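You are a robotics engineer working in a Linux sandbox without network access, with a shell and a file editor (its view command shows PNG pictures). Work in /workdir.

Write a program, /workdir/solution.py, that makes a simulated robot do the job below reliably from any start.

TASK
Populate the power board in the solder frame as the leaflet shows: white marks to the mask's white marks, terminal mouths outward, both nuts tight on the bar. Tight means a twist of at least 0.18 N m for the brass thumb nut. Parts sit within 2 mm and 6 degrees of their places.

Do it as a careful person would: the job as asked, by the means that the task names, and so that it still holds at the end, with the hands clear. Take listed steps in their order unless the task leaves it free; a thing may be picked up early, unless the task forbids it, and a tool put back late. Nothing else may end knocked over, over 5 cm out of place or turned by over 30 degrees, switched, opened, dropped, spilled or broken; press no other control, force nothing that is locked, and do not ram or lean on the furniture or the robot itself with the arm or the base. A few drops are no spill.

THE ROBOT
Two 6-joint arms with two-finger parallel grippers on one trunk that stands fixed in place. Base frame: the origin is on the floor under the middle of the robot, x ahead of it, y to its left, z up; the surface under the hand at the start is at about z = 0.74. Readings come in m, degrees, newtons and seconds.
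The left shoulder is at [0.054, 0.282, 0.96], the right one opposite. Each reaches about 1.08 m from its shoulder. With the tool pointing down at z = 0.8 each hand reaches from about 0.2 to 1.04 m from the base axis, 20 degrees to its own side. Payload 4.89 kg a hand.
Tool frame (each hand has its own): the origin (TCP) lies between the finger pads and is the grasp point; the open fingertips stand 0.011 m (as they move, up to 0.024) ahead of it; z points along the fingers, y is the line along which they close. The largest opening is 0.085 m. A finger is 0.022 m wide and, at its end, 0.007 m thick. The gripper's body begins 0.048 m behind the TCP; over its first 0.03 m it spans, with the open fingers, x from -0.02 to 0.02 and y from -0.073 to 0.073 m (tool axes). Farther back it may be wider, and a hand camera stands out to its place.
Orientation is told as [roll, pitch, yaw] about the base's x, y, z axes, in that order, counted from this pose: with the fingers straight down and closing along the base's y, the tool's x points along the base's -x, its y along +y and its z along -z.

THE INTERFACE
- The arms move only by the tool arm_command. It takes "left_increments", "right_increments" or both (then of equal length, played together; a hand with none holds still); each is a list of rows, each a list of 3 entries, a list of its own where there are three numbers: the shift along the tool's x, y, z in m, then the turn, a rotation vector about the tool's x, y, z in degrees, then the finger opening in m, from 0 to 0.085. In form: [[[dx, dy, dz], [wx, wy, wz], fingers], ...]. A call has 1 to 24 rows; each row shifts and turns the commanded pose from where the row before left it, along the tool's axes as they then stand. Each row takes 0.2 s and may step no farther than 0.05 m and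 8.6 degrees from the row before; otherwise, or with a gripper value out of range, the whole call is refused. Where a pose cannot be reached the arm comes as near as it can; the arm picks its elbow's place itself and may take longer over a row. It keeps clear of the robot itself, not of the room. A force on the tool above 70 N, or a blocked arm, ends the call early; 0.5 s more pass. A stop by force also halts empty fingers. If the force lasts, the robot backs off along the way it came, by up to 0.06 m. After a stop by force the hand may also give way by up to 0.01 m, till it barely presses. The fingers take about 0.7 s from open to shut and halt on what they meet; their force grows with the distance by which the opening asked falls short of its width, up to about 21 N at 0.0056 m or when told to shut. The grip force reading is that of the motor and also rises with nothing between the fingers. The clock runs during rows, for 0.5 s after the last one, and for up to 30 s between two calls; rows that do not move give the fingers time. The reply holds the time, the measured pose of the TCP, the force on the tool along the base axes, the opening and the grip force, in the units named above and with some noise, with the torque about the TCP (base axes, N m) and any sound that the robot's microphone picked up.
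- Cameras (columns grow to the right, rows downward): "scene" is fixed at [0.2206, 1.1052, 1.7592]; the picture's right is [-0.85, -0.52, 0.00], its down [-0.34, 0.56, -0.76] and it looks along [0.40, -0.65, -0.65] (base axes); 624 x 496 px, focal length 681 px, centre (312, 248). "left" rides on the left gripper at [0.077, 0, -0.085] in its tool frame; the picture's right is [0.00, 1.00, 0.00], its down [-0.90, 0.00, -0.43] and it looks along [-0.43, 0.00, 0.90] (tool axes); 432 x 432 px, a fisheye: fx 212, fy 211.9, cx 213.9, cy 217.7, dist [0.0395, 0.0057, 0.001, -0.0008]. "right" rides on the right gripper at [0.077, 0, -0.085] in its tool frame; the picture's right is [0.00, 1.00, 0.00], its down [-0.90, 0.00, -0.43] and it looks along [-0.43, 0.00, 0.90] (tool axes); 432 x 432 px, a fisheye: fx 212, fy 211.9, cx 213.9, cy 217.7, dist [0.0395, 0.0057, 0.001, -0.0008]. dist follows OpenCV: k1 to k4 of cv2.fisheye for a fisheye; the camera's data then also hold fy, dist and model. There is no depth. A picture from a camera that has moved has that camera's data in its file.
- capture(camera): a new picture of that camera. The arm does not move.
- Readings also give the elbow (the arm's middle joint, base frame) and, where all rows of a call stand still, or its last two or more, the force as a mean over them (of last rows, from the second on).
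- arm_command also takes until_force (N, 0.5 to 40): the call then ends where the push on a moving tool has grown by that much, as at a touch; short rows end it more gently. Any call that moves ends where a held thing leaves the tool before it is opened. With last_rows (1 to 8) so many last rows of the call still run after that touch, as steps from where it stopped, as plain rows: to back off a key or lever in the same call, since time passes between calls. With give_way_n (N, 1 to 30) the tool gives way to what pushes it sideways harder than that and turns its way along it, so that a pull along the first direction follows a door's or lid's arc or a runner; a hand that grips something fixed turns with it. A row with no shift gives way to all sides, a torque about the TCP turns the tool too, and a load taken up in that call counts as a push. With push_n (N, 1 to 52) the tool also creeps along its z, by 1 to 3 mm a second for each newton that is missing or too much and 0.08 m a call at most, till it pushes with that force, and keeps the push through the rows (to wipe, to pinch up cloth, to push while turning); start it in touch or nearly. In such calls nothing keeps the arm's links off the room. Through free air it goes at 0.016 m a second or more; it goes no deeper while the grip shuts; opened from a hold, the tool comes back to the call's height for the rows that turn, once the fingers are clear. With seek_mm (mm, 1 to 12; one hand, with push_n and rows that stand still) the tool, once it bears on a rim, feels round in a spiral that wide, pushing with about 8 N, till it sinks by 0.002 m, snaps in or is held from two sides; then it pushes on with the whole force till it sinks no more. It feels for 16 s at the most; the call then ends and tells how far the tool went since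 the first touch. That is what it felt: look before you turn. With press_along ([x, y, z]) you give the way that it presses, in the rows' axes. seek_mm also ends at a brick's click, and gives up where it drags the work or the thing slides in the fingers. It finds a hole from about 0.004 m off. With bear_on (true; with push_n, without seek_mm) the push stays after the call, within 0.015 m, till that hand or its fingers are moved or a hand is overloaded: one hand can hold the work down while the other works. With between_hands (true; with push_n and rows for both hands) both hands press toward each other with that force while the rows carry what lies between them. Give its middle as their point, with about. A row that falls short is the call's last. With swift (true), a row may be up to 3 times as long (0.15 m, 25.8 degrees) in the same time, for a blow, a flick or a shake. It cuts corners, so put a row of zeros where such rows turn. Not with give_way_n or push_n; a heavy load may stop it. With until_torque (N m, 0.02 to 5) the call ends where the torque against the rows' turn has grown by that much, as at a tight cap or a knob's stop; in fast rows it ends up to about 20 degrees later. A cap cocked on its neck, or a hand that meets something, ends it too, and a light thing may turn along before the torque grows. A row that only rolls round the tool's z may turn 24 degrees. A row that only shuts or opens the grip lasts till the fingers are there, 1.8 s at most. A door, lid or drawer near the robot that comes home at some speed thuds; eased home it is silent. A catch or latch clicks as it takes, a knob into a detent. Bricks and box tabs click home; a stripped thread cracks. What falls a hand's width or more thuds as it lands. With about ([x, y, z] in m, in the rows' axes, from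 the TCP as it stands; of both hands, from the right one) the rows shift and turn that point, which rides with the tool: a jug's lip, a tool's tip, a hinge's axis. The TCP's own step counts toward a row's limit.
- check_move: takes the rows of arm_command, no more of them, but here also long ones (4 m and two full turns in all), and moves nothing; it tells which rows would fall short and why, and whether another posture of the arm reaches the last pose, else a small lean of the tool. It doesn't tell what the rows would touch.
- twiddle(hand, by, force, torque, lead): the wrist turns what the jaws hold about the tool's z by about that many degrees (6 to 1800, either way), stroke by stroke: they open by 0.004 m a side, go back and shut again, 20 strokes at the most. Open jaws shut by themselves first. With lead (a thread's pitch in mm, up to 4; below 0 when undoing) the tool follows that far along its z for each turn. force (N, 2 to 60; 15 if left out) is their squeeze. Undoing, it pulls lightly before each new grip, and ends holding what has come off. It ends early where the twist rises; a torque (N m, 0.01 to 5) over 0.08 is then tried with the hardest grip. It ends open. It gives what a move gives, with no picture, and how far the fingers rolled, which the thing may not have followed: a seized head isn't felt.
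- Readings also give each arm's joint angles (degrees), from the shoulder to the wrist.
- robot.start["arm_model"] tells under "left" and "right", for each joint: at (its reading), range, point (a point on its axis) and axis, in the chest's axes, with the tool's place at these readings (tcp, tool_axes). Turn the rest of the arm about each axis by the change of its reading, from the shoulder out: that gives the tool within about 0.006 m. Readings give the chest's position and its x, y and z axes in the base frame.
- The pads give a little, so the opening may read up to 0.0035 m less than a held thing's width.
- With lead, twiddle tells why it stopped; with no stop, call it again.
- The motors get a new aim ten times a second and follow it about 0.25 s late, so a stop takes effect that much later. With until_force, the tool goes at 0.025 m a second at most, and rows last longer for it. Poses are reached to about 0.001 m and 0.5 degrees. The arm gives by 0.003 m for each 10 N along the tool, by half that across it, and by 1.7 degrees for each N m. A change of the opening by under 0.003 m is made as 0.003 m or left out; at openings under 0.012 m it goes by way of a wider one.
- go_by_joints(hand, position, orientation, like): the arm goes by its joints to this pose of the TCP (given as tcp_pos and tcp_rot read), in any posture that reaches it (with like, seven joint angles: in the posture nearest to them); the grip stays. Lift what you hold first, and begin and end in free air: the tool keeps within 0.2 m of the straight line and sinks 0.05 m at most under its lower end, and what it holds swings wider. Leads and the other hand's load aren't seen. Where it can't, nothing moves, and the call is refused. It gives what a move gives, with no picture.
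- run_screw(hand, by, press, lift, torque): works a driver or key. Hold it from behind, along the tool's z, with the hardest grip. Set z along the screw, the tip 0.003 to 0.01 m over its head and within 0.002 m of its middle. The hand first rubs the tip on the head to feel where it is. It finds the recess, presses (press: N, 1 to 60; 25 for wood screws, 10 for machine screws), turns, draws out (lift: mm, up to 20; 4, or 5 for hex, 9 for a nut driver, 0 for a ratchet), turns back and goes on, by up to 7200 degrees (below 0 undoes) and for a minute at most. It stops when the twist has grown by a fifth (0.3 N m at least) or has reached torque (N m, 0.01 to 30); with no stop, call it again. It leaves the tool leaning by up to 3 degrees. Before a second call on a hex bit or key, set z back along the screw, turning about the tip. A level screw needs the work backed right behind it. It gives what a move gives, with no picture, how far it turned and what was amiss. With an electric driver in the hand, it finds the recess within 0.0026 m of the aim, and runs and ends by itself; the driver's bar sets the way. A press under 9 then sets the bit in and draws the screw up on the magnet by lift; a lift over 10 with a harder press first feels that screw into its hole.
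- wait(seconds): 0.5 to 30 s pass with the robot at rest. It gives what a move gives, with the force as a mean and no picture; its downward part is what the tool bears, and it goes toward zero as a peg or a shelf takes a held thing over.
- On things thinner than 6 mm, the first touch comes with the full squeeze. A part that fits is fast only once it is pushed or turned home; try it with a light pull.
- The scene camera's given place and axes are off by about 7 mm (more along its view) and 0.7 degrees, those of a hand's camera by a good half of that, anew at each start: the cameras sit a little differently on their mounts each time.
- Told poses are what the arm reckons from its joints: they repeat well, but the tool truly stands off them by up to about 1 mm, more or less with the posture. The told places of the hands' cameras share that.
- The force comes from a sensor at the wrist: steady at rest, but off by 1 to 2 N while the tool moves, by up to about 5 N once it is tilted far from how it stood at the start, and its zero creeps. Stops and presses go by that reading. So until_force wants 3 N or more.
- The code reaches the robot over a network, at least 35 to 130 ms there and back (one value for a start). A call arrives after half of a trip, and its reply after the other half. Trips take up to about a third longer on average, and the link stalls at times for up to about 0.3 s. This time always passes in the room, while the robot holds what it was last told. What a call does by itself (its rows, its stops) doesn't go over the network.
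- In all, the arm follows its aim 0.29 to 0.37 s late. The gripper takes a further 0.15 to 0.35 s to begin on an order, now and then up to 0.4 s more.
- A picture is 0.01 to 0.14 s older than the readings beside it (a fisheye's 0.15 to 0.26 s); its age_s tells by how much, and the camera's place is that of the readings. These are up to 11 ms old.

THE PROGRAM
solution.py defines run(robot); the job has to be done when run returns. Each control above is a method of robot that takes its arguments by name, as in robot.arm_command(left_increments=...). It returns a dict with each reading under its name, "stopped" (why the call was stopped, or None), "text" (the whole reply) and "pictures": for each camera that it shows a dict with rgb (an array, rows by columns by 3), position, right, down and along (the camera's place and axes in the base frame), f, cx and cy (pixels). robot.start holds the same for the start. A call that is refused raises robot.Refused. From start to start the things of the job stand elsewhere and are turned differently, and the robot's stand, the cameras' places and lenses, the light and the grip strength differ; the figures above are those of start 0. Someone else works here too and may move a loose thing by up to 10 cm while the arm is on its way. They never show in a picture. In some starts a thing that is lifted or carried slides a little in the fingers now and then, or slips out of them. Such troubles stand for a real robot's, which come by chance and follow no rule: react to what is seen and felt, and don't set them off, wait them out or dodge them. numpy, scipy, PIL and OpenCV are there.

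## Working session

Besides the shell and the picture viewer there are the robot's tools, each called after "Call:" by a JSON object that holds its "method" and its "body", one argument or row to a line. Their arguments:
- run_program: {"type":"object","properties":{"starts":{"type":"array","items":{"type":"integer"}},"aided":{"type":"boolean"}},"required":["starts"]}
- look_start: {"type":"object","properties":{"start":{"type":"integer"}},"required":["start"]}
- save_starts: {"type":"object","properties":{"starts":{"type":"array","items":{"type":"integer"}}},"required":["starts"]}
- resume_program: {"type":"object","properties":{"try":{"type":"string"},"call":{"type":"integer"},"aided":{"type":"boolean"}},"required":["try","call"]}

Start 0 reads:
clock: 0.0
left_tcp_pos: [0.56, 0.2649, 1.0374]
left_tcp_rot: [0.0, 0.0, 0.0]
left_contact_force: [0.0, 0.0, 0.0]
left_wrist_torque: [0.0, 0.0, 0.0]
left_finger_gap: 0.0852
left_grip_force: 0.1
left_joint angles: [2.4, 3.8, 0.0, 101.6, 105.4, 90.0, 2.4]
left_elbow: [0.0881, 0.412, 1.3841]
right_tcp_pos: [0.6526, -0.22, 1.0172]
right_tcp_rot: [0.0, 0.0, -0.1]
right_contact_force: [0.0, 0.0, 0.0]
right_wrist_torque: [0.0, 0.0, 0.0]
right_finger_gap: 0.0852
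right_grip_force: 0.1
right_joint angles: [6.3, 18.3, 0.0, 87.1, 105.4, 90.0, 6.3]
right_elbow: [0.192, -0.399, 1.3638]
chest position: [-0.0002, -0.0001, 0.96]
chest axes: [[1.0, -0.0004, 0.0], [0.0004, 1.0, 0.0], [0.0, 0.0, 1.0]]
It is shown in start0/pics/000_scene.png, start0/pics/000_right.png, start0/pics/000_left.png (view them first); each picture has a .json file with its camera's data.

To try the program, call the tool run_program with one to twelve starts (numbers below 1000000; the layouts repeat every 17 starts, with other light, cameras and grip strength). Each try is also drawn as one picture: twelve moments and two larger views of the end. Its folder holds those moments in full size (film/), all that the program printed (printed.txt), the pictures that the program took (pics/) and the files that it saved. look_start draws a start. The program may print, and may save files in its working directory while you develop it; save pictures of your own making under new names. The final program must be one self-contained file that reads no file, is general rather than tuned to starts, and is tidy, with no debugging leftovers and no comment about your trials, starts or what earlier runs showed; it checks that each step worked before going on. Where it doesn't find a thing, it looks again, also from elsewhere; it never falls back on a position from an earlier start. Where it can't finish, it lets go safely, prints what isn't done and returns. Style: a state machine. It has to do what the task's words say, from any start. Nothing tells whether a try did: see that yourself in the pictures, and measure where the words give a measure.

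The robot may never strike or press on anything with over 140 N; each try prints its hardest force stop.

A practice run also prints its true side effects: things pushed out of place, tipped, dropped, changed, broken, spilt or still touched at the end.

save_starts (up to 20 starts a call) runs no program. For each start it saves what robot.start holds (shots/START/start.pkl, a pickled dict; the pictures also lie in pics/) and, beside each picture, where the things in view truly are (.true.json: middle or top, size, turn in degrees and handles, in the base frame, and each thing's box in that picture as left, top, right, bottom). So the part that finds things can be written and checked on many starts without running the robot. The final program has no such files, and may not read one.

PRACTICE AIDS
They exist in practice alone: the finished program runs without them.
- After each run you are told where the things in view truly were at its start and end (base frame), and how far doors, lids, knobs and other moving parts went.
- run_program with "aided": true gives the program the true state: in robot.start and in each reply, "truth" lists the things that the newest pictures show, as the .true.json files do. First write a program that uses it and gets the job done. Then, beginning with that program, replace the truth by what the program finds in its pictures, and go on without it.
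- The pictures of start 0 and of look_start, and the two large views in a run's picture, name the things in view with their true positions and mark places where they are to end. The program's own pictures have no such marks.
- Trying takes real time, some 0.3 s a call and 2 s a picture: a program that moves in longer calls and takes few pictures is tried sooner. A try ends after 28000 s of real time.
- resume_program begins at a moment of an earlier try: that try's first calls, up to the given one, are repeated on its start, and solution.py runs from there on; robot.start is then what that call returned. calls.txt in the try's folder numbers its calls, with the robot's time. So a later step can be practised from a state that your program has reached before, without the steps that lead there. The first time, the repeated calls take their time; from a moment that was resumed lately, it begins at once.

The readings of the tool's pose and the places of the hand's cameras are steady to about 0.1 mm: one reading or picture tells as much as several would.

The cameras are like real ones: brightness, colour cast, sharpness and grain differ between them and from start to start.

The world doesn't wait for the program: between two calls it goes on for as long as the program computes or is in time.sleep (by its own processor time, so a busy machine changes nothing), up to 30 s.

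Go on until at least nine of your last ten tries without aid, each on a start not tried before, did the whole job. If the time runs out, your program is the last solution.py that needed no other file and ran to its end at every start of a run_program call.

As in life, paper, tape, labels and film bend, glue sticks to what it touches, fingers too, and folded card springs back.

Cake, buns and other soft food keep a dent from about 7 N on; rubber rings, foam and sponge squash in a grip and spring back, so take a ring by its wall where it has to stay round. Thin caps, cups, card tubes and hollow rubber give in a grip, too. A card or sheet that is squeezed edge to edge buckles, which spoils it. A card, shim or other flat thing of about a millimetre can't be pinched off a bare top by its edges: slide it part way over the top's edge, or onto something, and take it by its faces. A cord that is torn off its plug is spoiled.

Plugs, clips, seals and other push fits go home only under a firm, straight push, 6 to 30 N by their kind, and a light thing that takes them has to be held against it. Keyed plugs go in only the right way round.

```bash
cd /workdir; ls -laR . | head -50; cat start0/pics/*.json; nproc; free -g; python3 -c "import cv2, scipy, numpy, sys; print(cv2.__version__, scipy.__version__, numpy.__version__, sys.version)"
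```

```text
.:
total 16
drwxr-xr-x  4 agent agent 4096 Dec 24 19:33 .
drwxr-xr-x 22 root  root  4096 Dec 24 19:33 ..
drwxr-xr-x  2 agent agent 4096 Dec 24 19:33 pics
drwxr-xr-x  3 agent agent 4096 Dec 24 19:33 start0

./pics:
total 8
drwxr-xr-x 2 agent agent 4096 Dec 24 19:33 .
drwxr-xr-x 4 agent agent 4096 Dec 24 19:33 ..

./start0:
total 12
drwxr-xr-x 3 agent agent 4096 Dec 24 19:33 .
drwxr-xr-x 4 agent agent 4096 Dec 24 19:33 ..
drwxr-xr-x 2 agent agent 4096 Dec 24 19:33 pics

./start0/pics:
total 1132
drwxr-xr-x 2 agent agent   4096 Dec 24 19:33 .
drwxr-xr-x 3 agent agent   4096 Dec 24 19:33 ..
-rw-r--r-- 1 agent agent    270 Jan  1  1970 000_left.json
-rw-r--r-- 1 agent agent 289484 Jan  1  1970 000_left.png
-rw-r--r-- 1 agent agent    272 Jan  1  1970 000_right.json
-rw-r--r-- 1 agent agent 294553 Jan  1  1970 000_right.png
-rw-r--r-- 1 agent agent    197 Jan  1  1970 000_scene.json
-rw-r--r-- 1 agent agent 552902 Jan  1  1970 000_scene.png
{"position": [0.4837, 0.2652, 1.1225], "right": [0.0003, 1.0, 0.0006], "down": [0.9027, -0.0005, 0.4302], "along": [0.4302, 0.0004, -0.9027], "f": 212.0, "cx": 213.9, "cy": 217.7, "fy": 211.9, "dist": [0.0395, 0.0057, 0.001, -0.0008], "model": "fisheye", "age_s": 0.212}{"position": [0.5757, -0.2204, 1.1029], "right": [0.0012, 1.0, -0.0001], "down": [0.9027, -0.001, 0.4303], "along": [0.4303, -0.0007, -0.9027], "f": 212.0, "cx": 213.9, "cy": 217.7, "fy": 211.9, "dist": [0.0395, 0.0057, 0.001, -0.0008], "model": "fisheye", "age_s": 0.247}{"position": [0.2206, 1.1052, 1.7592], "right": [-0.8527, -0.5224, 0.0], "down": [-0.3407, 0.5562, -0.758], "along": [0.396, -0.6463, -0.6522], "f": 681.4, "cx": 312.0, "cy": 248.0, "age_s": 0.083}2
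               total        used        free      shared  buff/cache   available
Mem:               3           0           3           0           0           3
Swap:              0           0           0
4.12.0 1.16.1 2.3.5 3.13.15 (main, Aug  5 2026, 12:25:43) [GCC 15.3.0]
```

View /workdir/start0/pics/000_scene.png

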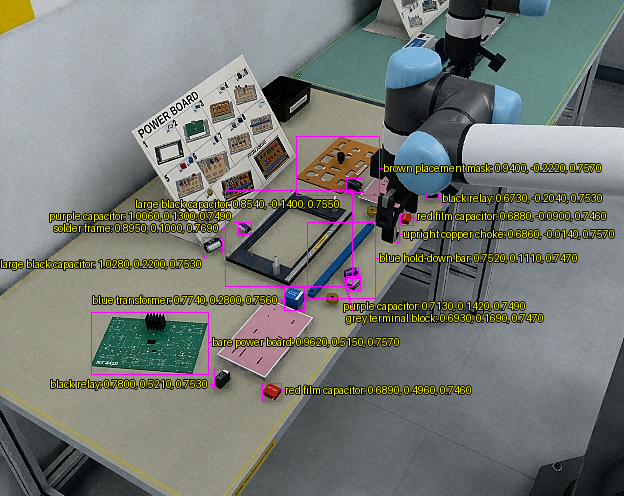

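View /workdir/start0/pics/000_right.png

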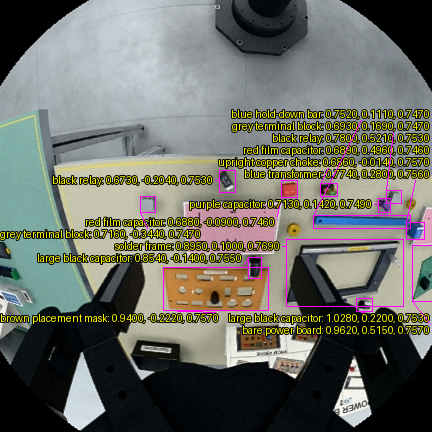

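View /workdir/start0/pics/000_left.png

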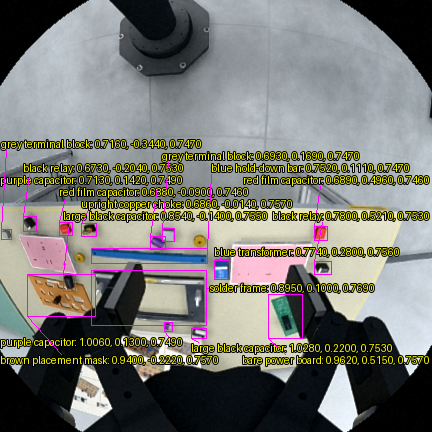

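Call:
{"method": "save_starts", "body": {
  "starts": [0,1,2,3,4,5,6,7,8,9,10,11,12,13,14,15,16]
}}

```text
shots/0: start.pkl, pics/000_scene.true.json, pics/000_right.true.json, pics/000_left.true.json
shots/1: start.pkl, pics/000_scene.true.json, pics/000_right.true.json, pics/000_left.true.json
shots/2: start.pkl, pics/000_scene.true.json, pics/000_right.true.json, pics/000_left.true.json
start 3: the simulator could not run this start; take another
shots/4: start.pkl, pics/000_scene.true.json, pics/000_right.true.json, pics/000_left.true.json
shots/5: start.pkl, pics/000_scene.true.json, pics/000_right.true.json, pics/000_left.true.json
shots/6: start.pkl, pics/000_scene.true.json, pics/000_right.true.json, pics/000_left.true.json
shots/7: start.pkl, pics/000_scene.true.json, pics/000_right.true.json, pics/000_left.true.json
shots/8: start.pkl, pics/000_scene.true.json, pics/000_right.true.json, pics/000_left.true.json
shots/9: start.pkl, pics/000_scene.true.json, pics/000_right.true.json, pics/000_left.true.json
shots/10: start.pkl, pics/000_scene.true.json, pics/000_right.true.json, pics/000_left.true.json
shots/11: start.pkl, pics/000_scene.true.json, pics/000_right.true.json, pics/000_left.true.json
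shots/12: start.pkl, pics/000_scene.true.json, pics/000_right.true.json, pics/000_left.true.json
shots/13: start.pkl, pics/000_scene.true.json, pics/000_right.true.json, pics/000_left.true.json
shots/14: start.pkl, pics/000_scene.true.json, pics/000_right.true.json, pics/000_left.true.json
shots/15: start.pkl, pics/000_scene.true.json, pics/000_right.true.json, pics/000_left.true.json
shots/16: start.pkl, pics/000_scene.true.json, pics/000_right.true.json, pics/000_left.true.json
```

```bash
cd /workdir; ls shots/0 shots/0/pics; cat shots/0/pics/000_scene.true.json; echo; python3 -c "
import pickle
d=pickle.load(open('shots/0/start.pkl','rb'))
for k,v in d.items():
    if k=='pictures':
        for c,p in v.items(): print(c,{a:(b if a!='rgb' else b.shape) for a,b in p.items()})
    else: print(k,':',v)
"
```

```text
shots/0:
pics
start.pkl

shots/0/pics:
000_left.json
000_left.png
000_left.true.json
000_right.json
000_right.png
000_right.true.json
000_scene.json
000_scene.png
000_scene.true.json
{"time_s": 0.0, "things": [{"name": "solder frame", "centre": [0.895, 0.1, 0.769], "size": [0.284, 0.168, 0.059], "yaw": -90.0, "tilt": 0, "foot_top_z": [0.74, 0.799], "box": [225, 190, 352, 286]}, {"name": "blue transformer", "centre": [0.774, 0.28, 0.756], "size": [0.033, 0.028, 0.032], "yaw": 3.0, "tilt": 0, "foot_top_z": [0.74, 0.771], "box": [284, 287, 304, 310]}, {"name": "large black capacitor", "centre": [1.028, 0.22, 0.753], "size": [0.025, 0.025, 0.04], "yaw": -20.0, "tilt": 90, "foot_top_z": [0.737, 0.768], "box": [203, 237, 222, 253]}, {"name": "large black capacitor", "centre": [0.854, -0.14, 0.755], "size": [0.025, 0.025, 0.04], "yaw": 88.0, "tilt": 81, "foot_top_z": [0.737, 0.772], "box": [346, 178, 363, 192]}, {"name": "upright copper choke", "centre": [0.686, -0.014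, 0.757], "size": [0.026, 0.017, 0.035], "yaw": 98.0, "tilt": 0, "foot_top_z": [0.74, 0.775], "box": [395, 227, 399, 242]}, {"name": "red film capacitor", "centre": [0.688, -0.09, 0.746], "size": [0.027, 0.012, 0.026], "yaw": 99.0, "tilt": 90, "foot_top_z": [0.74, 0.752], "box": [400, 213, 413, 225]}, {"name": "red film capacitor", "centre": [0.689, 0.496, 0.746], "size": [0.027, 0.012, 0.026], "yaw": -1.0, "tilt": 90, "foot_top_z": [0.74, 0.752], "box": [262, 383, 281, 401]}, {"name": "purple capacitor", "centre": [1.006, 0.13, 0.749], "size": [0.018, 0.018, 0.032], "yaw": -106.0, "tilt": 90, "foot_top_z": [0.738, 0.76], "box": [238, 222, 251, 234]}, {"name": "purple capacitor", "centre": [0.713, 0.142, 0.749], "size": [0.018, 0.018, 0.032], "yaw": 148.0, "tilt": 90, "foot_top_z": [0.74, 0.758], "box": [343, 267, 358, 278]}, {"name": "black relay", "centre": [0.78, 0.521, 0.753], "size": [0.029, 0.014, 0.026], "yaw": 84.0, "tilt": 0, "foot_top_z": [0.74, 0.766], "box": [214, 369, 231, 389]}, {"name": "black relay", "centre": [0.673, -0.204, 0.753], "size": [0.029, 0.014, 0.026], "yaw": -149.0, "tilt": 0, "foot_top_z": [0.74, 0.766], "box": [426, 193, 438, 199]}, {"name": "grey terminal block", "centre": [0.693, 0.169, 0.747], "size": [0.024, 0.015, 0.026], "yaw": 85.0, "tilt": 90, "foot_top_z": [0.74, 0.755], "box": [346, 276, 360, 290]}, {"name": "grey terminal block", "centre": [0.716, -0.344, 0.747], "size": [0.024, 0.015, 0.026], "yaw": 84.0, "tilt": 90, "foot_top_z": [0.74, 0.755]}, {"name": "bare power board", "centre": [0.962, 0.515, 0.757], "size": [0.2, 0.128, 0.034], "yaw": -155.0, "tilt": 0, "foot_top_z": [0.74, 0.774], "box": [91, 312, 208, 374]}, {"name": "brown placement mask", "centre": [0.94, -0.222, 0.757], "size": [0.23, 0.136, 0.035], "yaw": -91.0, "tilt":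 0, "foot_top_z": [0.74, 0.775], "box": [296, 136, 379, 195]}, {"name": "blue hold-down bar", "centre": [0.752, 0.111, 0.747], "size": [0.274, 0.016, 0.014], "yaw": -91.0, "tilt": 0, "foot_top_z": [0.74, 0.754], "box": [307, 222, 375, 298]}]}
stopped : None
text : clock: 0.0
left_tcp_pos: [0.56, 0.2649, 1.0374]
left_tcp_rot: [0.0, 0.0, 0.0]
left_contact_force: [0.0, 0.0, 0.0]
left_wrist_torque: [0.0, 0.0, 0.0]
left_finger_gap: 0.0852
left_grip_force: 0.1
left_joint angles: [2.4, 3.8, 0.0, 101.6, 105.4, 90.0, 2.4]
left_elbow: [0.0881, 0.412, 1.3841]
right_tcp_pos: [0.6526, -0.22, 1.0172]
right_tcp_rot: [0.0, 0.0, -0.1]
right_contact_force: [0.0, 0.0, 0.0]
right_wrist_torque: [0.0, 0.0, 0.0]
right_finger_gap: 0.0852
right_grip_force: 0.1
right_joint angles: [6.3, 18.3, 0.0, 87.1, 105.4, 90.0, 6.3]
right_elbow: [0.192, -0.399, 1.3638]
chest position: [-0.0002, -0.0001, 0.96]
chest axes: [[1.0, -0.0004, 0.0], [0.0004, 1.0, 0.0], [0.0, 0.0, 1.0]]
clock : 0.0
left_tcp_pos : [0.56, 0.2649, 1.0374]
left_tcp_rot : [0.0, 0.0, 0.0]
left_contact_force : [0.0, 0.0, 0.0]
left_wrist_torque : [0.0, 0.0, 0.0]
left_finger_gap : 0.0852
left_grip_force : 0.1
left_joint angles : [2.4, 3.8, 0.0, 101.6, 105.4, 90.0, 2.4]
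left_elbow : [0.0881, 0.412, 1.3841]
right_tcp_pos : [0.6526, -0.22, 1.0172]
right_tcp_rot : [0.0, 0.0, -0.1]
right_contact_force : [0.0, 0.0, 0.0]
right_wrist_torque : [0.0, 0.0, 0.0]
right_finger_gap : 0.0852
right_grip_force : 0.1
right_joint angles : [6.3, 18.3, 0.0, 87.1, 105.4, 90.0, 6.3]
right_elbow : [0.192, -0.399, 1.3638]
chest position : [-0.0002, -0.0001, 0.96]
chest axes : [[1.0, -0.0004, 0.0], [0.0004, 1.0, 0.0], [0.0, 0.0, 1.0]]
scene {'position': array([0.2206, 1.1052, 1.7592]), 'right': array([-0.8527, -0.5224,  0.    ]), 'down': array([-0.3407,  0.5562, -0.758 ]), 'along': array([ 0.396 , -0.6463, -0.6522]), 'f': 681.4, 'cx': 312.0, 'cy': 248.0, 'age_s': 0.083, 'rgb': (496, 624, 3)}
right {'position': array([ 0.5757, -0.2204,  1.1029]), 'right': array([ 1.2e-03,  1.0e+00, -1.0e-04]), 'down': array([ 0.9027, -0.001 ,  0.4303]), 'along': array([ 4.303e-01, -7.000e-04, -9.027e-01]), 'f': 212.0, 'cx': 213.9, 'cy': 217.7, 'fy': 211.9, 'dist': array([ 0.0395,  0.0057,  0.001 , -0.0008]), 'model': 'fisheye', 'age_s': 0.247, 'rgb': (432, 432, 3)}
left {'position': array([0.4837, 0.2652, 1.1225]), 'right': array([3.e-04, 1.e+00, 6.e-04]), 'down': array([ 9.027e-01, -5.000e-04,  4.302e-01]), 'along': array([ 4.302e-01,  4.000e-04, -9.027e-01]), 'f': 212.0, 'cx': 213.9, 'cy': 217.7, 'fy': 211.9, 'dist': array([ 0.0395,  0.0057,  0.001 , -0.0008]), 'model': 'fisheye', 'age_s': 0.212, 'rgb': (432, 432, 3)}
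arm_model : {'left': {'at': [2.39, 3.8, 0.0, 101.64, 105.44, 90.03, 2.41], 'range': [[-170.0, 170.0], [-95.0, 112.0], [0.0, 0.0], [2.0, 164.0], [-66.0, 273.0], [-170.0, 170.0], [-175.0, 175.0]], 'point': [[0.06, 0.42, 0.0], [0.0542, 0.2821, 0.0], [0.0542, 0.2821, 0.0], [0.0879, 0.4118, 0.4241], [0.4654, 0.3961, 0.3197], [0.4601, 0.2692, 0.3197], [0.56, 0.2651, 0.2197]], 'axis': [[0.0, 0.0, -1.0], [0.0417, 0.9991, 0.0], [0.0, 0.0, 0.0], [0.0417, 0.9991, 0.0], [-0.0417, -0.9991, 0.0], [0.9991, -0.0417, 0.0], [0.0, -0.0005, 1.0]], 'slides': [False, False, False, False, False, False, False], 'tcp': [0.56, 0.2651, 0.0776], 'tool_axes': [[-1.0, -0.0003, 0.0], [-0.0003, 1.0, 0.0005], [0.0, 0.0005, -1.0]]}, 'right': {'at': [6.29, 18.29, 0.0, 87.12, 105.4, 90.01, 6.34], 'range': [[-170.0, 170.0], [-95.0, 112.0], [0.0, 0.0], [2.0, 164.0], [-66.0, 273.0], [-170.0, 170.0], [-175.0, 175.0]], 'point': [[0.06, -0.42, 0.0], [0.0449, -0.2828, 0.0], [0.0449, -0.2828, 0.0], [0.1918, -0.3984, 0.4035], [0.5674, -0.357, 0.2993], [0.5535, -0.2308, 0.2993], [0.6529, -0.2198, 0.1993]], 'axis': [[0.0, 0.0, 1.0], [-0.1096, 0.994, 0.0], [0.0, 0.0, 0.0], [-0.1096, 0.994, 0.0], [0.1096, -0.994, 0.0], [-0.994, -0.1096, 0.0002], [-0.0002, -0.0002, -1.0]], 'slides': [False, False, False, False, False, False, False], 'tcp': [0.6529, -0.2199, 0.0573], 'tool_axes': [[-1.0, 0.0009, 0.0002], [0.0009, 1.0, -0.0002], [-0.0002, -0.0002, -1.0]]}}
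```

```bash
cd /workdir; mkdir -p v; python3 -c "
import cv2
for n in ['scene','left','right']:
    im=cv2.imread(f'shots/0/pics/000_{n}.png')
    cv2.imwrite(f'v/s0_{n}.png',cv2.resize(im,None,fx=2.5,fy=2.5,interpolation=cv2.INTER_CUBIC))
im=cv2.imread('shots/0/pics/000_scene.png')
cv2.imwrite('v/leaf.png',cv2.resize(im[45:215,125:300],None,fx=6,fy=6,interpolation=cv2.INTER_CUBIC))
"
```

```text
(no output)
```

View /workdir/v/s0_scene.png

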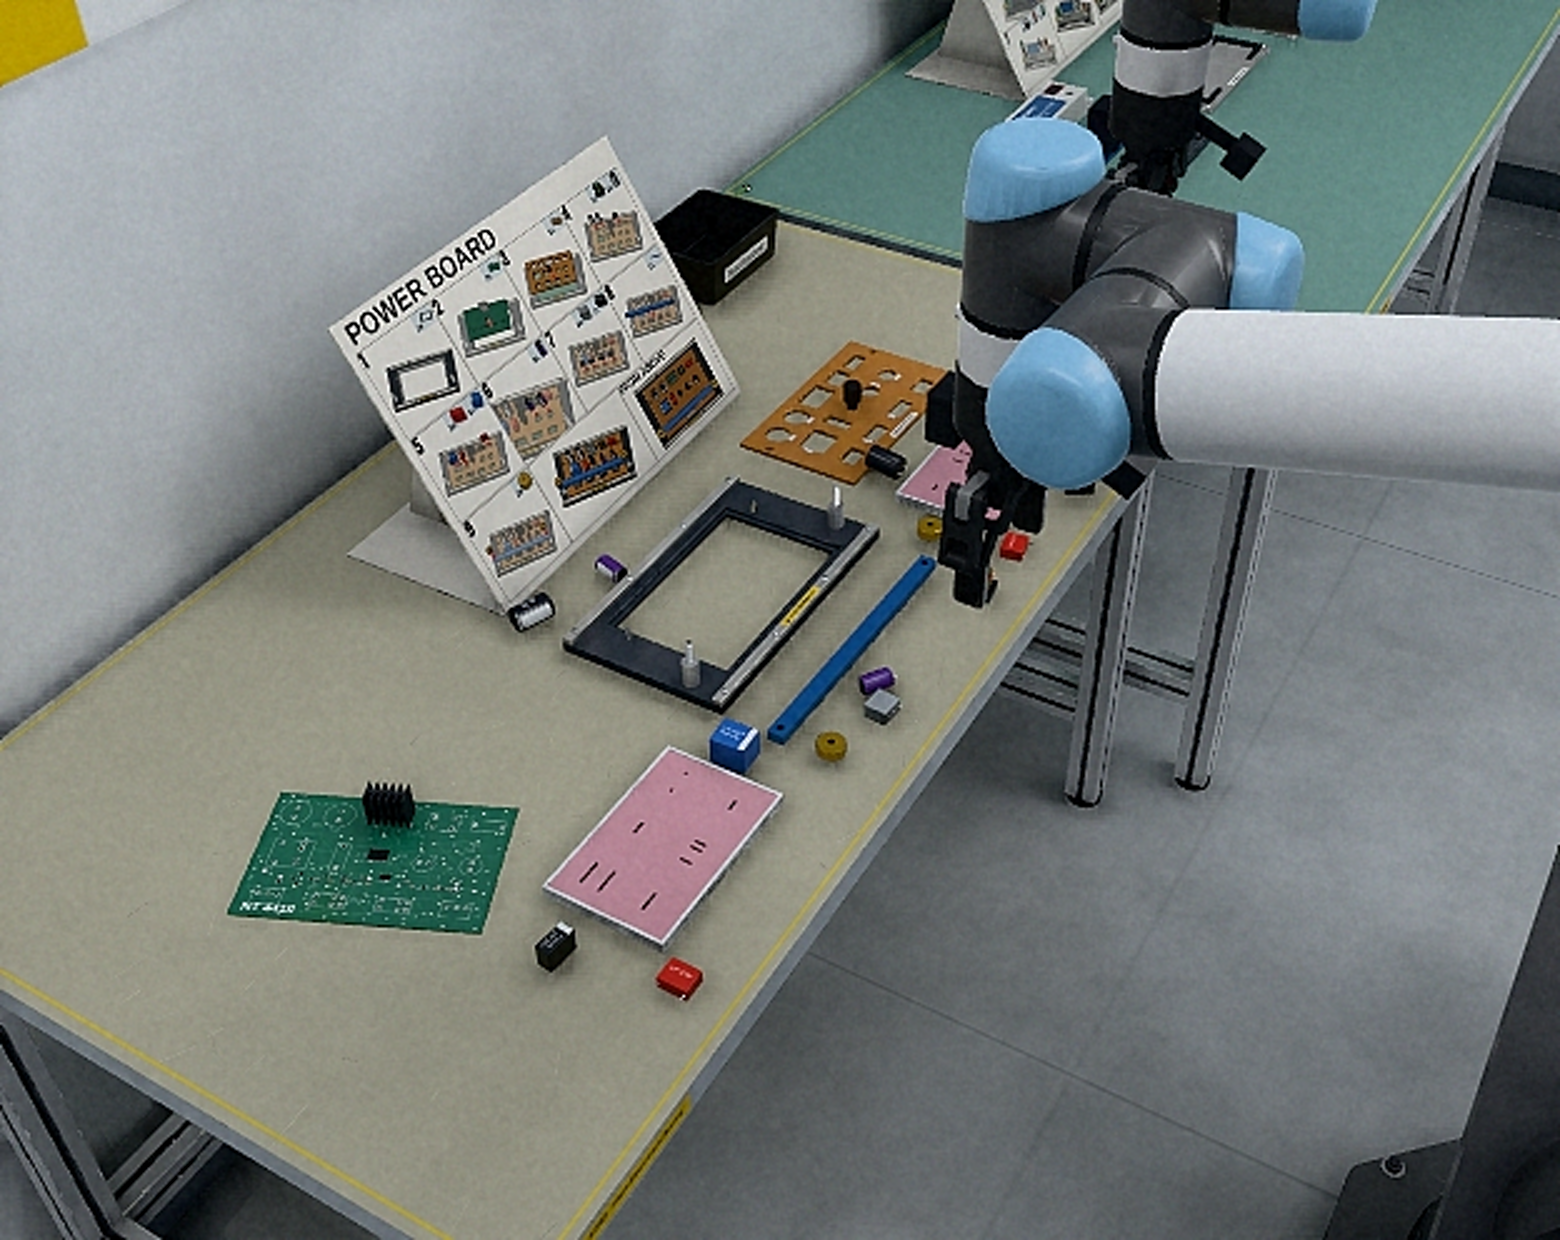

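View /workdir/v/leaf.png

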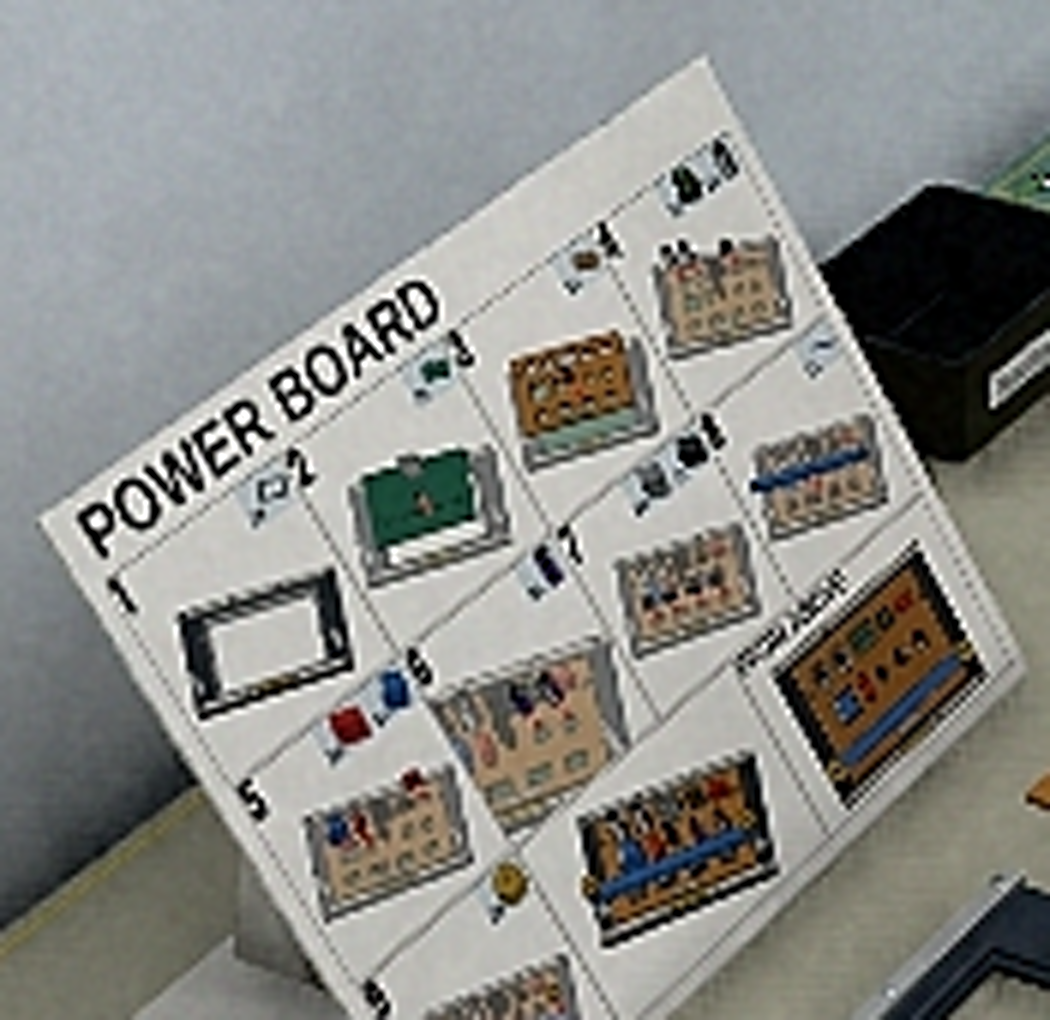

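```bash
cd /workdir; python3 -c "
import cv2, numpy as np, os
S=[s for s in range(17) if os.path.exists(f'shots/{s}/start.pkl')]
for k in range(4):
    ims=[]
    for s in S[4*k:4*k+4]:
        im=cv2.imread(f'shots/{s}/pics/000_scene.png')
        im=cv2.resize(im,(936,744),interpolation=cv2.INTER_CUBIC)
        cv2.putText(im,str(s),(10,40),0,1.2,(0,0,255),2)
        ims.append(im)
    cv2.imwrite(f'v/m{k}.png',np.vstack([np.hstack(ims[:2]),np.hstack(ims[2:])]))
"
python3 -c "
import json,os,pickle
for s in range(17):
    if not os.path.exists(f'shots/{s}/start.pkl'): continue
    T={}
    for c in ['scene','left','right']:
        for t in json.load(open(f'shots/{s}/pics/000_{c}.true.json'))['things']:
            T[(t['name'],tuple(t['centre']))]=t
    d=pickle.load(open(f'shots/{s}/start.pkl','rb'))
    print('==',s,d['left_tcp_pos'],d['right_tcp_pos'],d['chest position'],d['pictures']['scene']['position'])
    print('; '.join(f\"{k[0].split()[-2][:3]}{k[0].split()[-1][:3]} {t['centre'][0]:.2f},{t['centre'][1]:.2f},{t['centre'][2]:.3f} y{t['yaw']:.0f} t{t['tilt']}\" for k,t in sorted(T.items())))
"
```

```text
== 0 [0.56, 0.2649, 1.0374] [0.6526, -0.22, 1.0172] [-0.0002, -0.0001, 0.96] [0.2206 1.1052 1.7592]
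powboa 0.96,0.52,0.757 y-155 t0; blarel 0.67,-0.20,0.753 y-149 t0; blarel 0.78,0.52,0.753 y84 t0; holbar 0.75,0.11,0.747 y-91 t0; blutra 0.77,0.28,0.756 y3 t0; plamas 0.94,-0.22,0.757 y-91 t0; terblo 0.69,0.17,0.747 y85 t90; terblo 0.72,-0.34,0.747 y84 t90; blacap 0.85,-0.14,0.755 y88 t81; blacap 1.03,0.22,0.753 y-20 t90; purcap 0.71,0.14,0.749 y148 t90; purcap 1.01,0.13,0.749 y-106 t90; filcap 0.69,-0.09,0.746 y99 t90; filcap 0.69,0.50,0.746 y-1 t90; solfra 0.90,0.10,0.769 y-90 t0; copcho 0.69,-0.01,0.757 y98 t0
== 1 [0.5821, 0.4629, 1.0718] [0.5479, -0.1182, 1.0453] [0.0, 0.0, 0.9598] [0.355  0.9361 1.4721]
powboa 0.94,0.48,0.757 y-98 t0; blarel 0.65,0.07,0.753 y-165 t0; blarel 0.70,0.35,0.747 y-42 t90; holbar 0.71,0.14,0.747 y-91 t0; blutra 0.64,0.33,0.756 y141 t0; plamas 0.91,-0.15,0.757 y-90 t0; terblo 0.63,0.41,0.747 y72 t90; terblo 0.69,-0.01,0.747 y86 t90; blacap 0.61,0.51,0.753 y71 t90; blacap 0.66,0.14,0.753 y113 t90; purcap 0.80,0.62,0.749 y-51 t90; purcap 0.81,-0.30,0.749 y89 t90; filcap 0.61,-0.17,0.746 y-70 t90; filcap 0.66,0.19,0.746 y126 t90; solfra 0.84,0.17,0.769 y-85 t0; copcho 0.62,-0.24,0.757 y131 t0
== 2 [0.5594, 0.2534, 1.0642] [0.6019, -0.2412, 1.0246] [-0.0, -0.0, 0.9599] [0.4694 0.9107 1.4209]
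powboa 0.90,0.47,0.757 y93 t0; blarel 0.70,-0.38,0.753 y170 t0; blarel 0.78,0.51,0.753 y90 t0; holbar 0.74,0.12,0.747 y-91 t0; blutra 0.65,0.25,0.756 y162 t0; plamas 0.97,-0.29,0.757 y117 t0; terblo 0.68,0.52,0.747 y-23 t90; terblo 0.80,-0.21,0.747 y-80 t90; blacap 0.61,-0.15,0.753 y120 t90; blacap 0.61,0.32,0.753 y115 t90; purcap 0.72,0.26,0.749 y-63 t90; purcap 0.76,-0.30,0.749 y-119 t90; filcap 0.70,0.05,0.746 y106 t90; filcap 0.75,-0.05,0.746 y78 t90; solfra 0.87,0.12,0.769 y-100 t0; copcho 0.64,0.07,0.757 y54 t0
== 4 [0.6732, 0.3343, 1.08] [0.5437, -0.1353, 1.0597] [0.0, -0.0, 0.9599] [0.33   0.8311 1.496 ]
powboa 0.97,0.48,0.757 y-74 t0; blarel 0.70,0.29,0.753 y91 t0; blarel 0.80,-0.22,0.760 y158 t1; holbar 0.77,0.18,0.747 y-90 t0; blutra 1.04,0.27,0.756 y60 t0; plamas 0.99,-0.17,0.757 y-118 t0; terblo 0.66,-0.07,0.747 y-41 t90; terblo 0.66,0.44,0.747 y17 t90; blacap 0.68,-0.16,0.753 y24 t90; blacap 1.02,0.34,0.752 y162 t90; purcap 0.68,0.10,0.749 y-52 t90; purcap 1.03,-0.01,0.749 y-6 t90; filcap 0.65,0.38,0.746 y-160 t90; filcap 0.86,-0.06,0.746 y-127 t90; solfra 0.90,0.15,0.769 y-90 t0; copcho 0.85,-0.18,0.757 y-78 t0
== 5 [0.617, 0.2793, 1.0815] [0.5781, -0.2159, 1.0011] [-0.0, -0.0002, 0.9599] [ 0.5191 -0.526   1.6551]
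powboa 0.93,0.39,0.757 y-89 t0; blarel 0.68,-0.28,0.753 y107 t0; blarel 0.80,0.47,0.753 y-25 t0; holbar 0.77,0.10,0.747 y-88 t0; blutra 0.83,0.53,0.756 y4 t0; plamas 0.94,-0.26,0.757 y-88 t0; terblo 0.71,0.46,0.752 y-83 t90; terblo 0.80,-0.37,0.747 y129 t90; blacap 0.68,-0.08,0.753 y-115 t90; blacap 0.73,0.07,0.753 y-96 t90; purcap 0.66,0.37,0.749 y140 t90; purcap 0.67,-0.11,0.749 y103 t90; filcap 0.68,0.26,0.746 y128 t90; filcap 0.74,-0.42,0.746 y-145 t90; solfra 0.90,0.06,0.769 y-97 t0; copcho 1.03,-0.01,0.757 y136 t0
== 6 [0.6498, 0.4223, 1.0786] [0.5546, -0.0828, 1.018] [0.0001, 0.0, 0.9601] [0.659  0.9728 1.4215]
powboa 0.99,0.49,0.757 y-172 t0; blarel 0.63,0.53,0.753 y36 t0; blarel 0.77,-0.28,0.747 y-152 t90; holbar 0.71,0.15,0.747 y-90 t0; blutra 0.76,0.59,0.756 y-126 t0; plamas 0.91,-0.13,0.757 y-87 t0; terblo 0.63,0.39,0.747 y157 t90; terblo 0.80,-0.17,0.747 y-89 t90; blacap 0.61,-0.01,0.753 y-167 t90; blacap 0.64,0.61,0.753 y-52 t90; purcap 0.64,0.04,0.749 y113 t90; purcap 0.82,0.41,0.749 y-35 t90; filcap 0.62,0.10,0.746 y74 t90; filcap 0.80,0.47,0.746 y-89 t90; solfra 0.86,0.18,0.769 y105 t0; copcho 0.78,-0.01,0.757 y23 t0
== 7 [0.6157, 0.3416, 1.0221] [0.6818, -0.3072, 1.0733] [0.0001, -0.0001, 0.9601] [0.2138 0.173  2.2175]
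powboa 0.93,0.43,0.757 y128 t0; blarel 0.63,0.17,0.753 y28 t0; blarel 0.67,0.02,0.753 y-137 t0; holbar 0.74,0.08,0.747 y-97 t0; blutra 0.61,0.38,0.756 y166 t0; plamas 0.93,-0.36,0.757 y-164 t0; terblo 0.71,-0.40,0.747 y36 t90; terblo 0.94,0.27,0.747 y-178 t90; blacap 0.63,0.25,0.752 y17 t90; blacap 0.64,-0.09,0.753 y13 t90; purcap 0.68,-0.27,0.763 y-120 t0; purcap 0.73,0.51,0.749 y-43 t90; filcap 0.60,-0.28,0.746 y136 t90; filcap 0.65,0.21,0.746 y24 t90; solfra 0.87,0.06,0.769 y-86 t0; copcho 0.63,-0.24,0.748 y130 t100
== 8 [0.5183, 0.2139, 1.0392] [0.6492, -0.2583, 1.0316] [0.0002, 0.0001, 0.9601] [0.4554 0.0704 1.923 ]
powboa 0.92,0.42,0.757 y76 t0; blarel 0.63,-0.05,0.753 y-25 t0; blarel 0.92,0.25,0.753 y133 t0; holbar 0.70,0.05,0.747 y-99 t0; blutra 0.72,0.52,0.756 y13 t0; plamas 0.94,-0.33,0.757 y128 t0; terblo 0.69,-0.40,0.747 y166 t90; terblo 0.86,0.28,0.747 y133 t90; blacap 0.63,-0.09,0.753 y-166 t90; blacap 0.76,0.48,0.753 y-75 t90; purcap 0.62,0.02,0.749 y-86 t90; purcap 0.64,-0.32,0.749 y169 t90; filcap 0.61,0.46,0.746 y-77 t90; filcap 0.63,0.17,0.746 y-178 t90; solfra 0.84,0.05,0.769 y-90 t0; copcho 0.62,-0.17,0.757 y-2 t0
== 9 [0.5838, 0.3519, 1.0467] [0.6709, -0.2596, 1.0546] [-0.0001, -0.0001, 0.96] [0.2536 0.86   1.4268]
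powboa 0.96,0.47,0.757 y90 t0; blarel 0.73,-0.33,0.753 y179 t0; blarel 0.81,0.31,0.753 y-152 t0; holbar 0.71,0.12,0.747 y-91 t0; blutra 0.90,0.32,0.756 y-160 t0; plamas 0.94,-0.24,0.757 y2 t0; terblo 0.77,0.59,0.747 y109 t90; terblo 0.81,-0.18,0.747 y56 t90; blacap 0.64,0.40,0.752 y164 t90; blacap 0.69,-0.07,0.753 y-2 t90; purcap 0.60,0.23,0.749 y120 t90; purcap 0.67,-0.30,0.749 y154 t90; filcap 0.62,0.06,0.746 y15 t90; filcap 0.69,0.54,0.746 y149 t90; solfra 0.87,0.11,0.769 y-75 t0; copcho 0.63,-0.18,0.757 y98 t0
== 10 [0.6017, 0.3124, 1.05] [0.5252, -0.1946, 1.0865] [0.0, -0.0, 0.96] [ 0.6807 -0.7488  1.5666]
powboa 1.09,0.49,0.757 y143 t0; blarel 0.75,-0.32,0.753 y21 t0; blarel 0.90,0.40,0.753 y140 t0; holbar 0.78,0.06,0.747 y-92 t0; blutra 0.69,0.42,0.758 y10 t19; plamas 0.93,-0.25,0.757 y-99 t0; terblo 0.67,-0.28,0.747 y172 t90; terblo 0.76,0.50,0.747 y-33 t90; blacap 0.69,0.51,0.753 y146 t90; blacap 0.84,-0.32,0.755 y-95 t80; purcap 0.73,0.19,0.749 y-19 t90; purcap 1.02,0.02,0.749 y170 t90; filcap 0.67,0.29,0.746 y17 t90; filcap 0.73,0.08,0.746 y-127 t90; solfra 0.89,0.09,0.769 y-90 t0; copcho 0.67,-0.17,0.757 y-72 t0
== 11 [0.5364, 0.3382, 1.0508] [0.5514, -0.0995, 1.0383] [-0.0001, 0.0001, 0.9599] [0.4721 0.3575 1.9202]
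powboa 0.94,0.55,0.757 y8 t0; blarel 0.63,0.51,0.753 y13 t0; blarel 0.86,-0.03,0.753 y108 t0; holbar 0.71,0.15,0.747 y-90 t0; blutra 0.77,0.53,0.763 y83 t0; plamas 0.93,-0.27,0.757 y-123 t0; terblo 0.62,0.35,0.747 y-11 t90; terblo 0.75,0.04,0.747 y-136 t90; blacap 0.63,0.43,0.752 y87 t90; blacap 0.65,0.03,0.753 y23 t90; purcap 0.65,0.59,0.749 y-55 t90; purcap 0.73,-0.28,0.749 y-50 t90; filcap 0.61,-0.20,0.746 y-52 t90; filcap 0.77,0.16,0.746 y163 t90; solfra 0.90,0.19,0.769 y87 t0; copcho 0.67,-0.25,0.753 y54 t93
== 12 [0.5759, 0.2648, 1.0376] [0.5488, -0.2569, 1.0161] [0.0001, 0.0001, 0.9599] [ 0.5251 -0.8715  1.2101]
powboa 0.96,0.46,0.757 y57 t0; blarel 0.62,0.33,0.753 y-20 t0; blarel 0.84,-0.36,0.753 y-4 t0; holbar 0.71,0.12,0.747 y-85 t0; blutra 0.96,0.24,0.756 y53 t0; plamas 0.97,-0.24,0.757 y-12 t0; terblo 0.63,-0.23,0.747 y134 t90; terblo 0.65,0.21,0.747 y88 t90; blacap 0.67,0.52,0.753 y-127 t90; blacap 0.69,-0.03,0.753 y-2 t90; purcap 0.60,0.12,0.749 y-153 t90; purcap 0.79,0.56,0.749 y145 t90; filcap 0.65,0.15,0.746 y-62 t90; filcap 0.96,0.11,0.746 y165 t90; solfra 0.84,0.06,0.769 y-90 t0; copcho 0.69,-0.34,0.757 y127 t0
== 13 [0.6931, 0.3289, 1.0619] [0.6532, -0.3162, 1.0405] [0.0, 0.0001, 0.96] [ 0.4524 -0.0095  1.8823]
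powboa 0.97,0.34,0.757 y84 t0; blarel 0.62,0.28,0.753 y177 t0; blarel 0.69,-0.18,0.747 y-144 t90; holbar 0.74,-0.01,0.747 y-93 t0; blutra 0.82,0.19,0.756 y75 t0; plamas 0.89,-0.30,0.757 y-90 t0; terblo 0.64,0.19,0.747 y141 t90; terblo 0.67,-0.02,0.747 y-67 t90; blacap 0.62,-0.43,0.753 y103 t90; blacap 0.89,0.46,0.753 y83 t90; purcap 0.65,0.40,0.749 y-4 t90; purcap 0.76,-0.17,0.749 y1 t90; filcap 0.76,-0.43,0.746 y-152 t90; filcap 0.77,0.45,0.746 y-16 t90; solfra 0.86,-0.02,0.769 y-92 t0; copcho 0.63,-0.36,0.757 y1 t0
== 14 [0.579, 0.2897, 1.0666] [0.6203, -0.2146, 1.0063] [-0.0001, 0.0, 0.9598] [0.3482 0.7577 1.4919]
powboa 0.89,0.37,0.757 y-82 t0; blarel 0.62,-0.10,0.753 y119 t0; blarel 0.66,0.23,0.753 y-130 t0; holbar 0.71,0.10,0.747 y-90 t0; blutra 0.63,0.32,0.756 y5 t0; plamas 0.94,-0.24,0.757 y-173 t0; terblo 0.61,-0.17,0.747 y-67 t90; terblo 0.80,0.55,0.747 y-130 t90; blacap 0.69,-0.09,0.752 y77 t90; blacap 0.72,0.28,0.757 y20 t68; purcap 0.69,0.29,0.749 y-99 t90; purcap 0.71,-0.32,0.749 y-80 t90; filcap 0.68,-0.04,0.746 y117 t90; filcap 0.78,0.29,0.746 y173 t90; solfra 0.86,0.07,0.769 y-77 t0; copcho 0.64,0.14,0.757 y83 t0
== 15 [0.5943, 0.2833, 1.0369] [0.5241, -0.1991, 1.0451] [-0.0, 0.0001, 0.96] [0.6    1.0414 1.7502]
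powboa 0.97,0.36,0.757 y-98 t0; blarel 0.73,0.47,0.754 y-88 t90; blarel 0.78,-0.13,0.753 y-62 t0; holbar 0.73,0.06,0.747 y89 t0; blutra 0.87,0.39,0.756 y7 t90; plamas 1.03,-0.27,0.757 y42 t0; terblo 0.73,-0.29,0.752 y-133 t90; terblo 0.90,0.51,0.747 y170 t90; blacap 0.66,0.24,0.752 y123 t90; blacap 0.71,-0.15,0.753 y-74 t90; purcap 0.66,-0.34,0.749 y106 t90; purcap 0.85,0.42,0.749 y-25 t90; filcap 0.74,0.49,0.746 y80 t90; filcap 0.85,-0.47,0.746 y-5 t90; solfra 0.88,0.05,0.769 y-87 t0; copcho 1.03,0.10,0.757 y-114 t0
== 16 [0.5509, 0.1019, 1.0604] [0.5049, -0.3234, 1.0796] [-0.0, 0.0, 0.96] [ 0.4826 -0.7441  1.463 ]
powboa 1.01,0.33,0.757 y6 t0; blarel 0.62,-0.29,0.753 y137 t0; blarel 0.76,0.50,0.753 y-47 t0; holbar 0.69,-0.03,0.747 y91 t0; blutra 0.82,0.46,0.756 y-160 t0; plamas 0.94,-0.36,0.757 y169 t0; terblo 0.63,-0.04,0.747 y79 t90; terblo 0.78,-0.46,0.747 y43 t90; blacap 0.75,-0.42,0.753 y20 t90; blacap 0.81,0.34,0.752 y-90 t90; purcap 0.71,0.16,0.749 y-19 t90; purcap 0.97,-0.19,0.749 y88 t90; filcap 0.67,-0.42,0.746 y97 t90; filcap 0.73,0.41,0.746 y-19 t90; solfra 0.84,-0.03,0.769 y-93 t0; copcho 0.69,-0.20,0.765 y-69 t1
```

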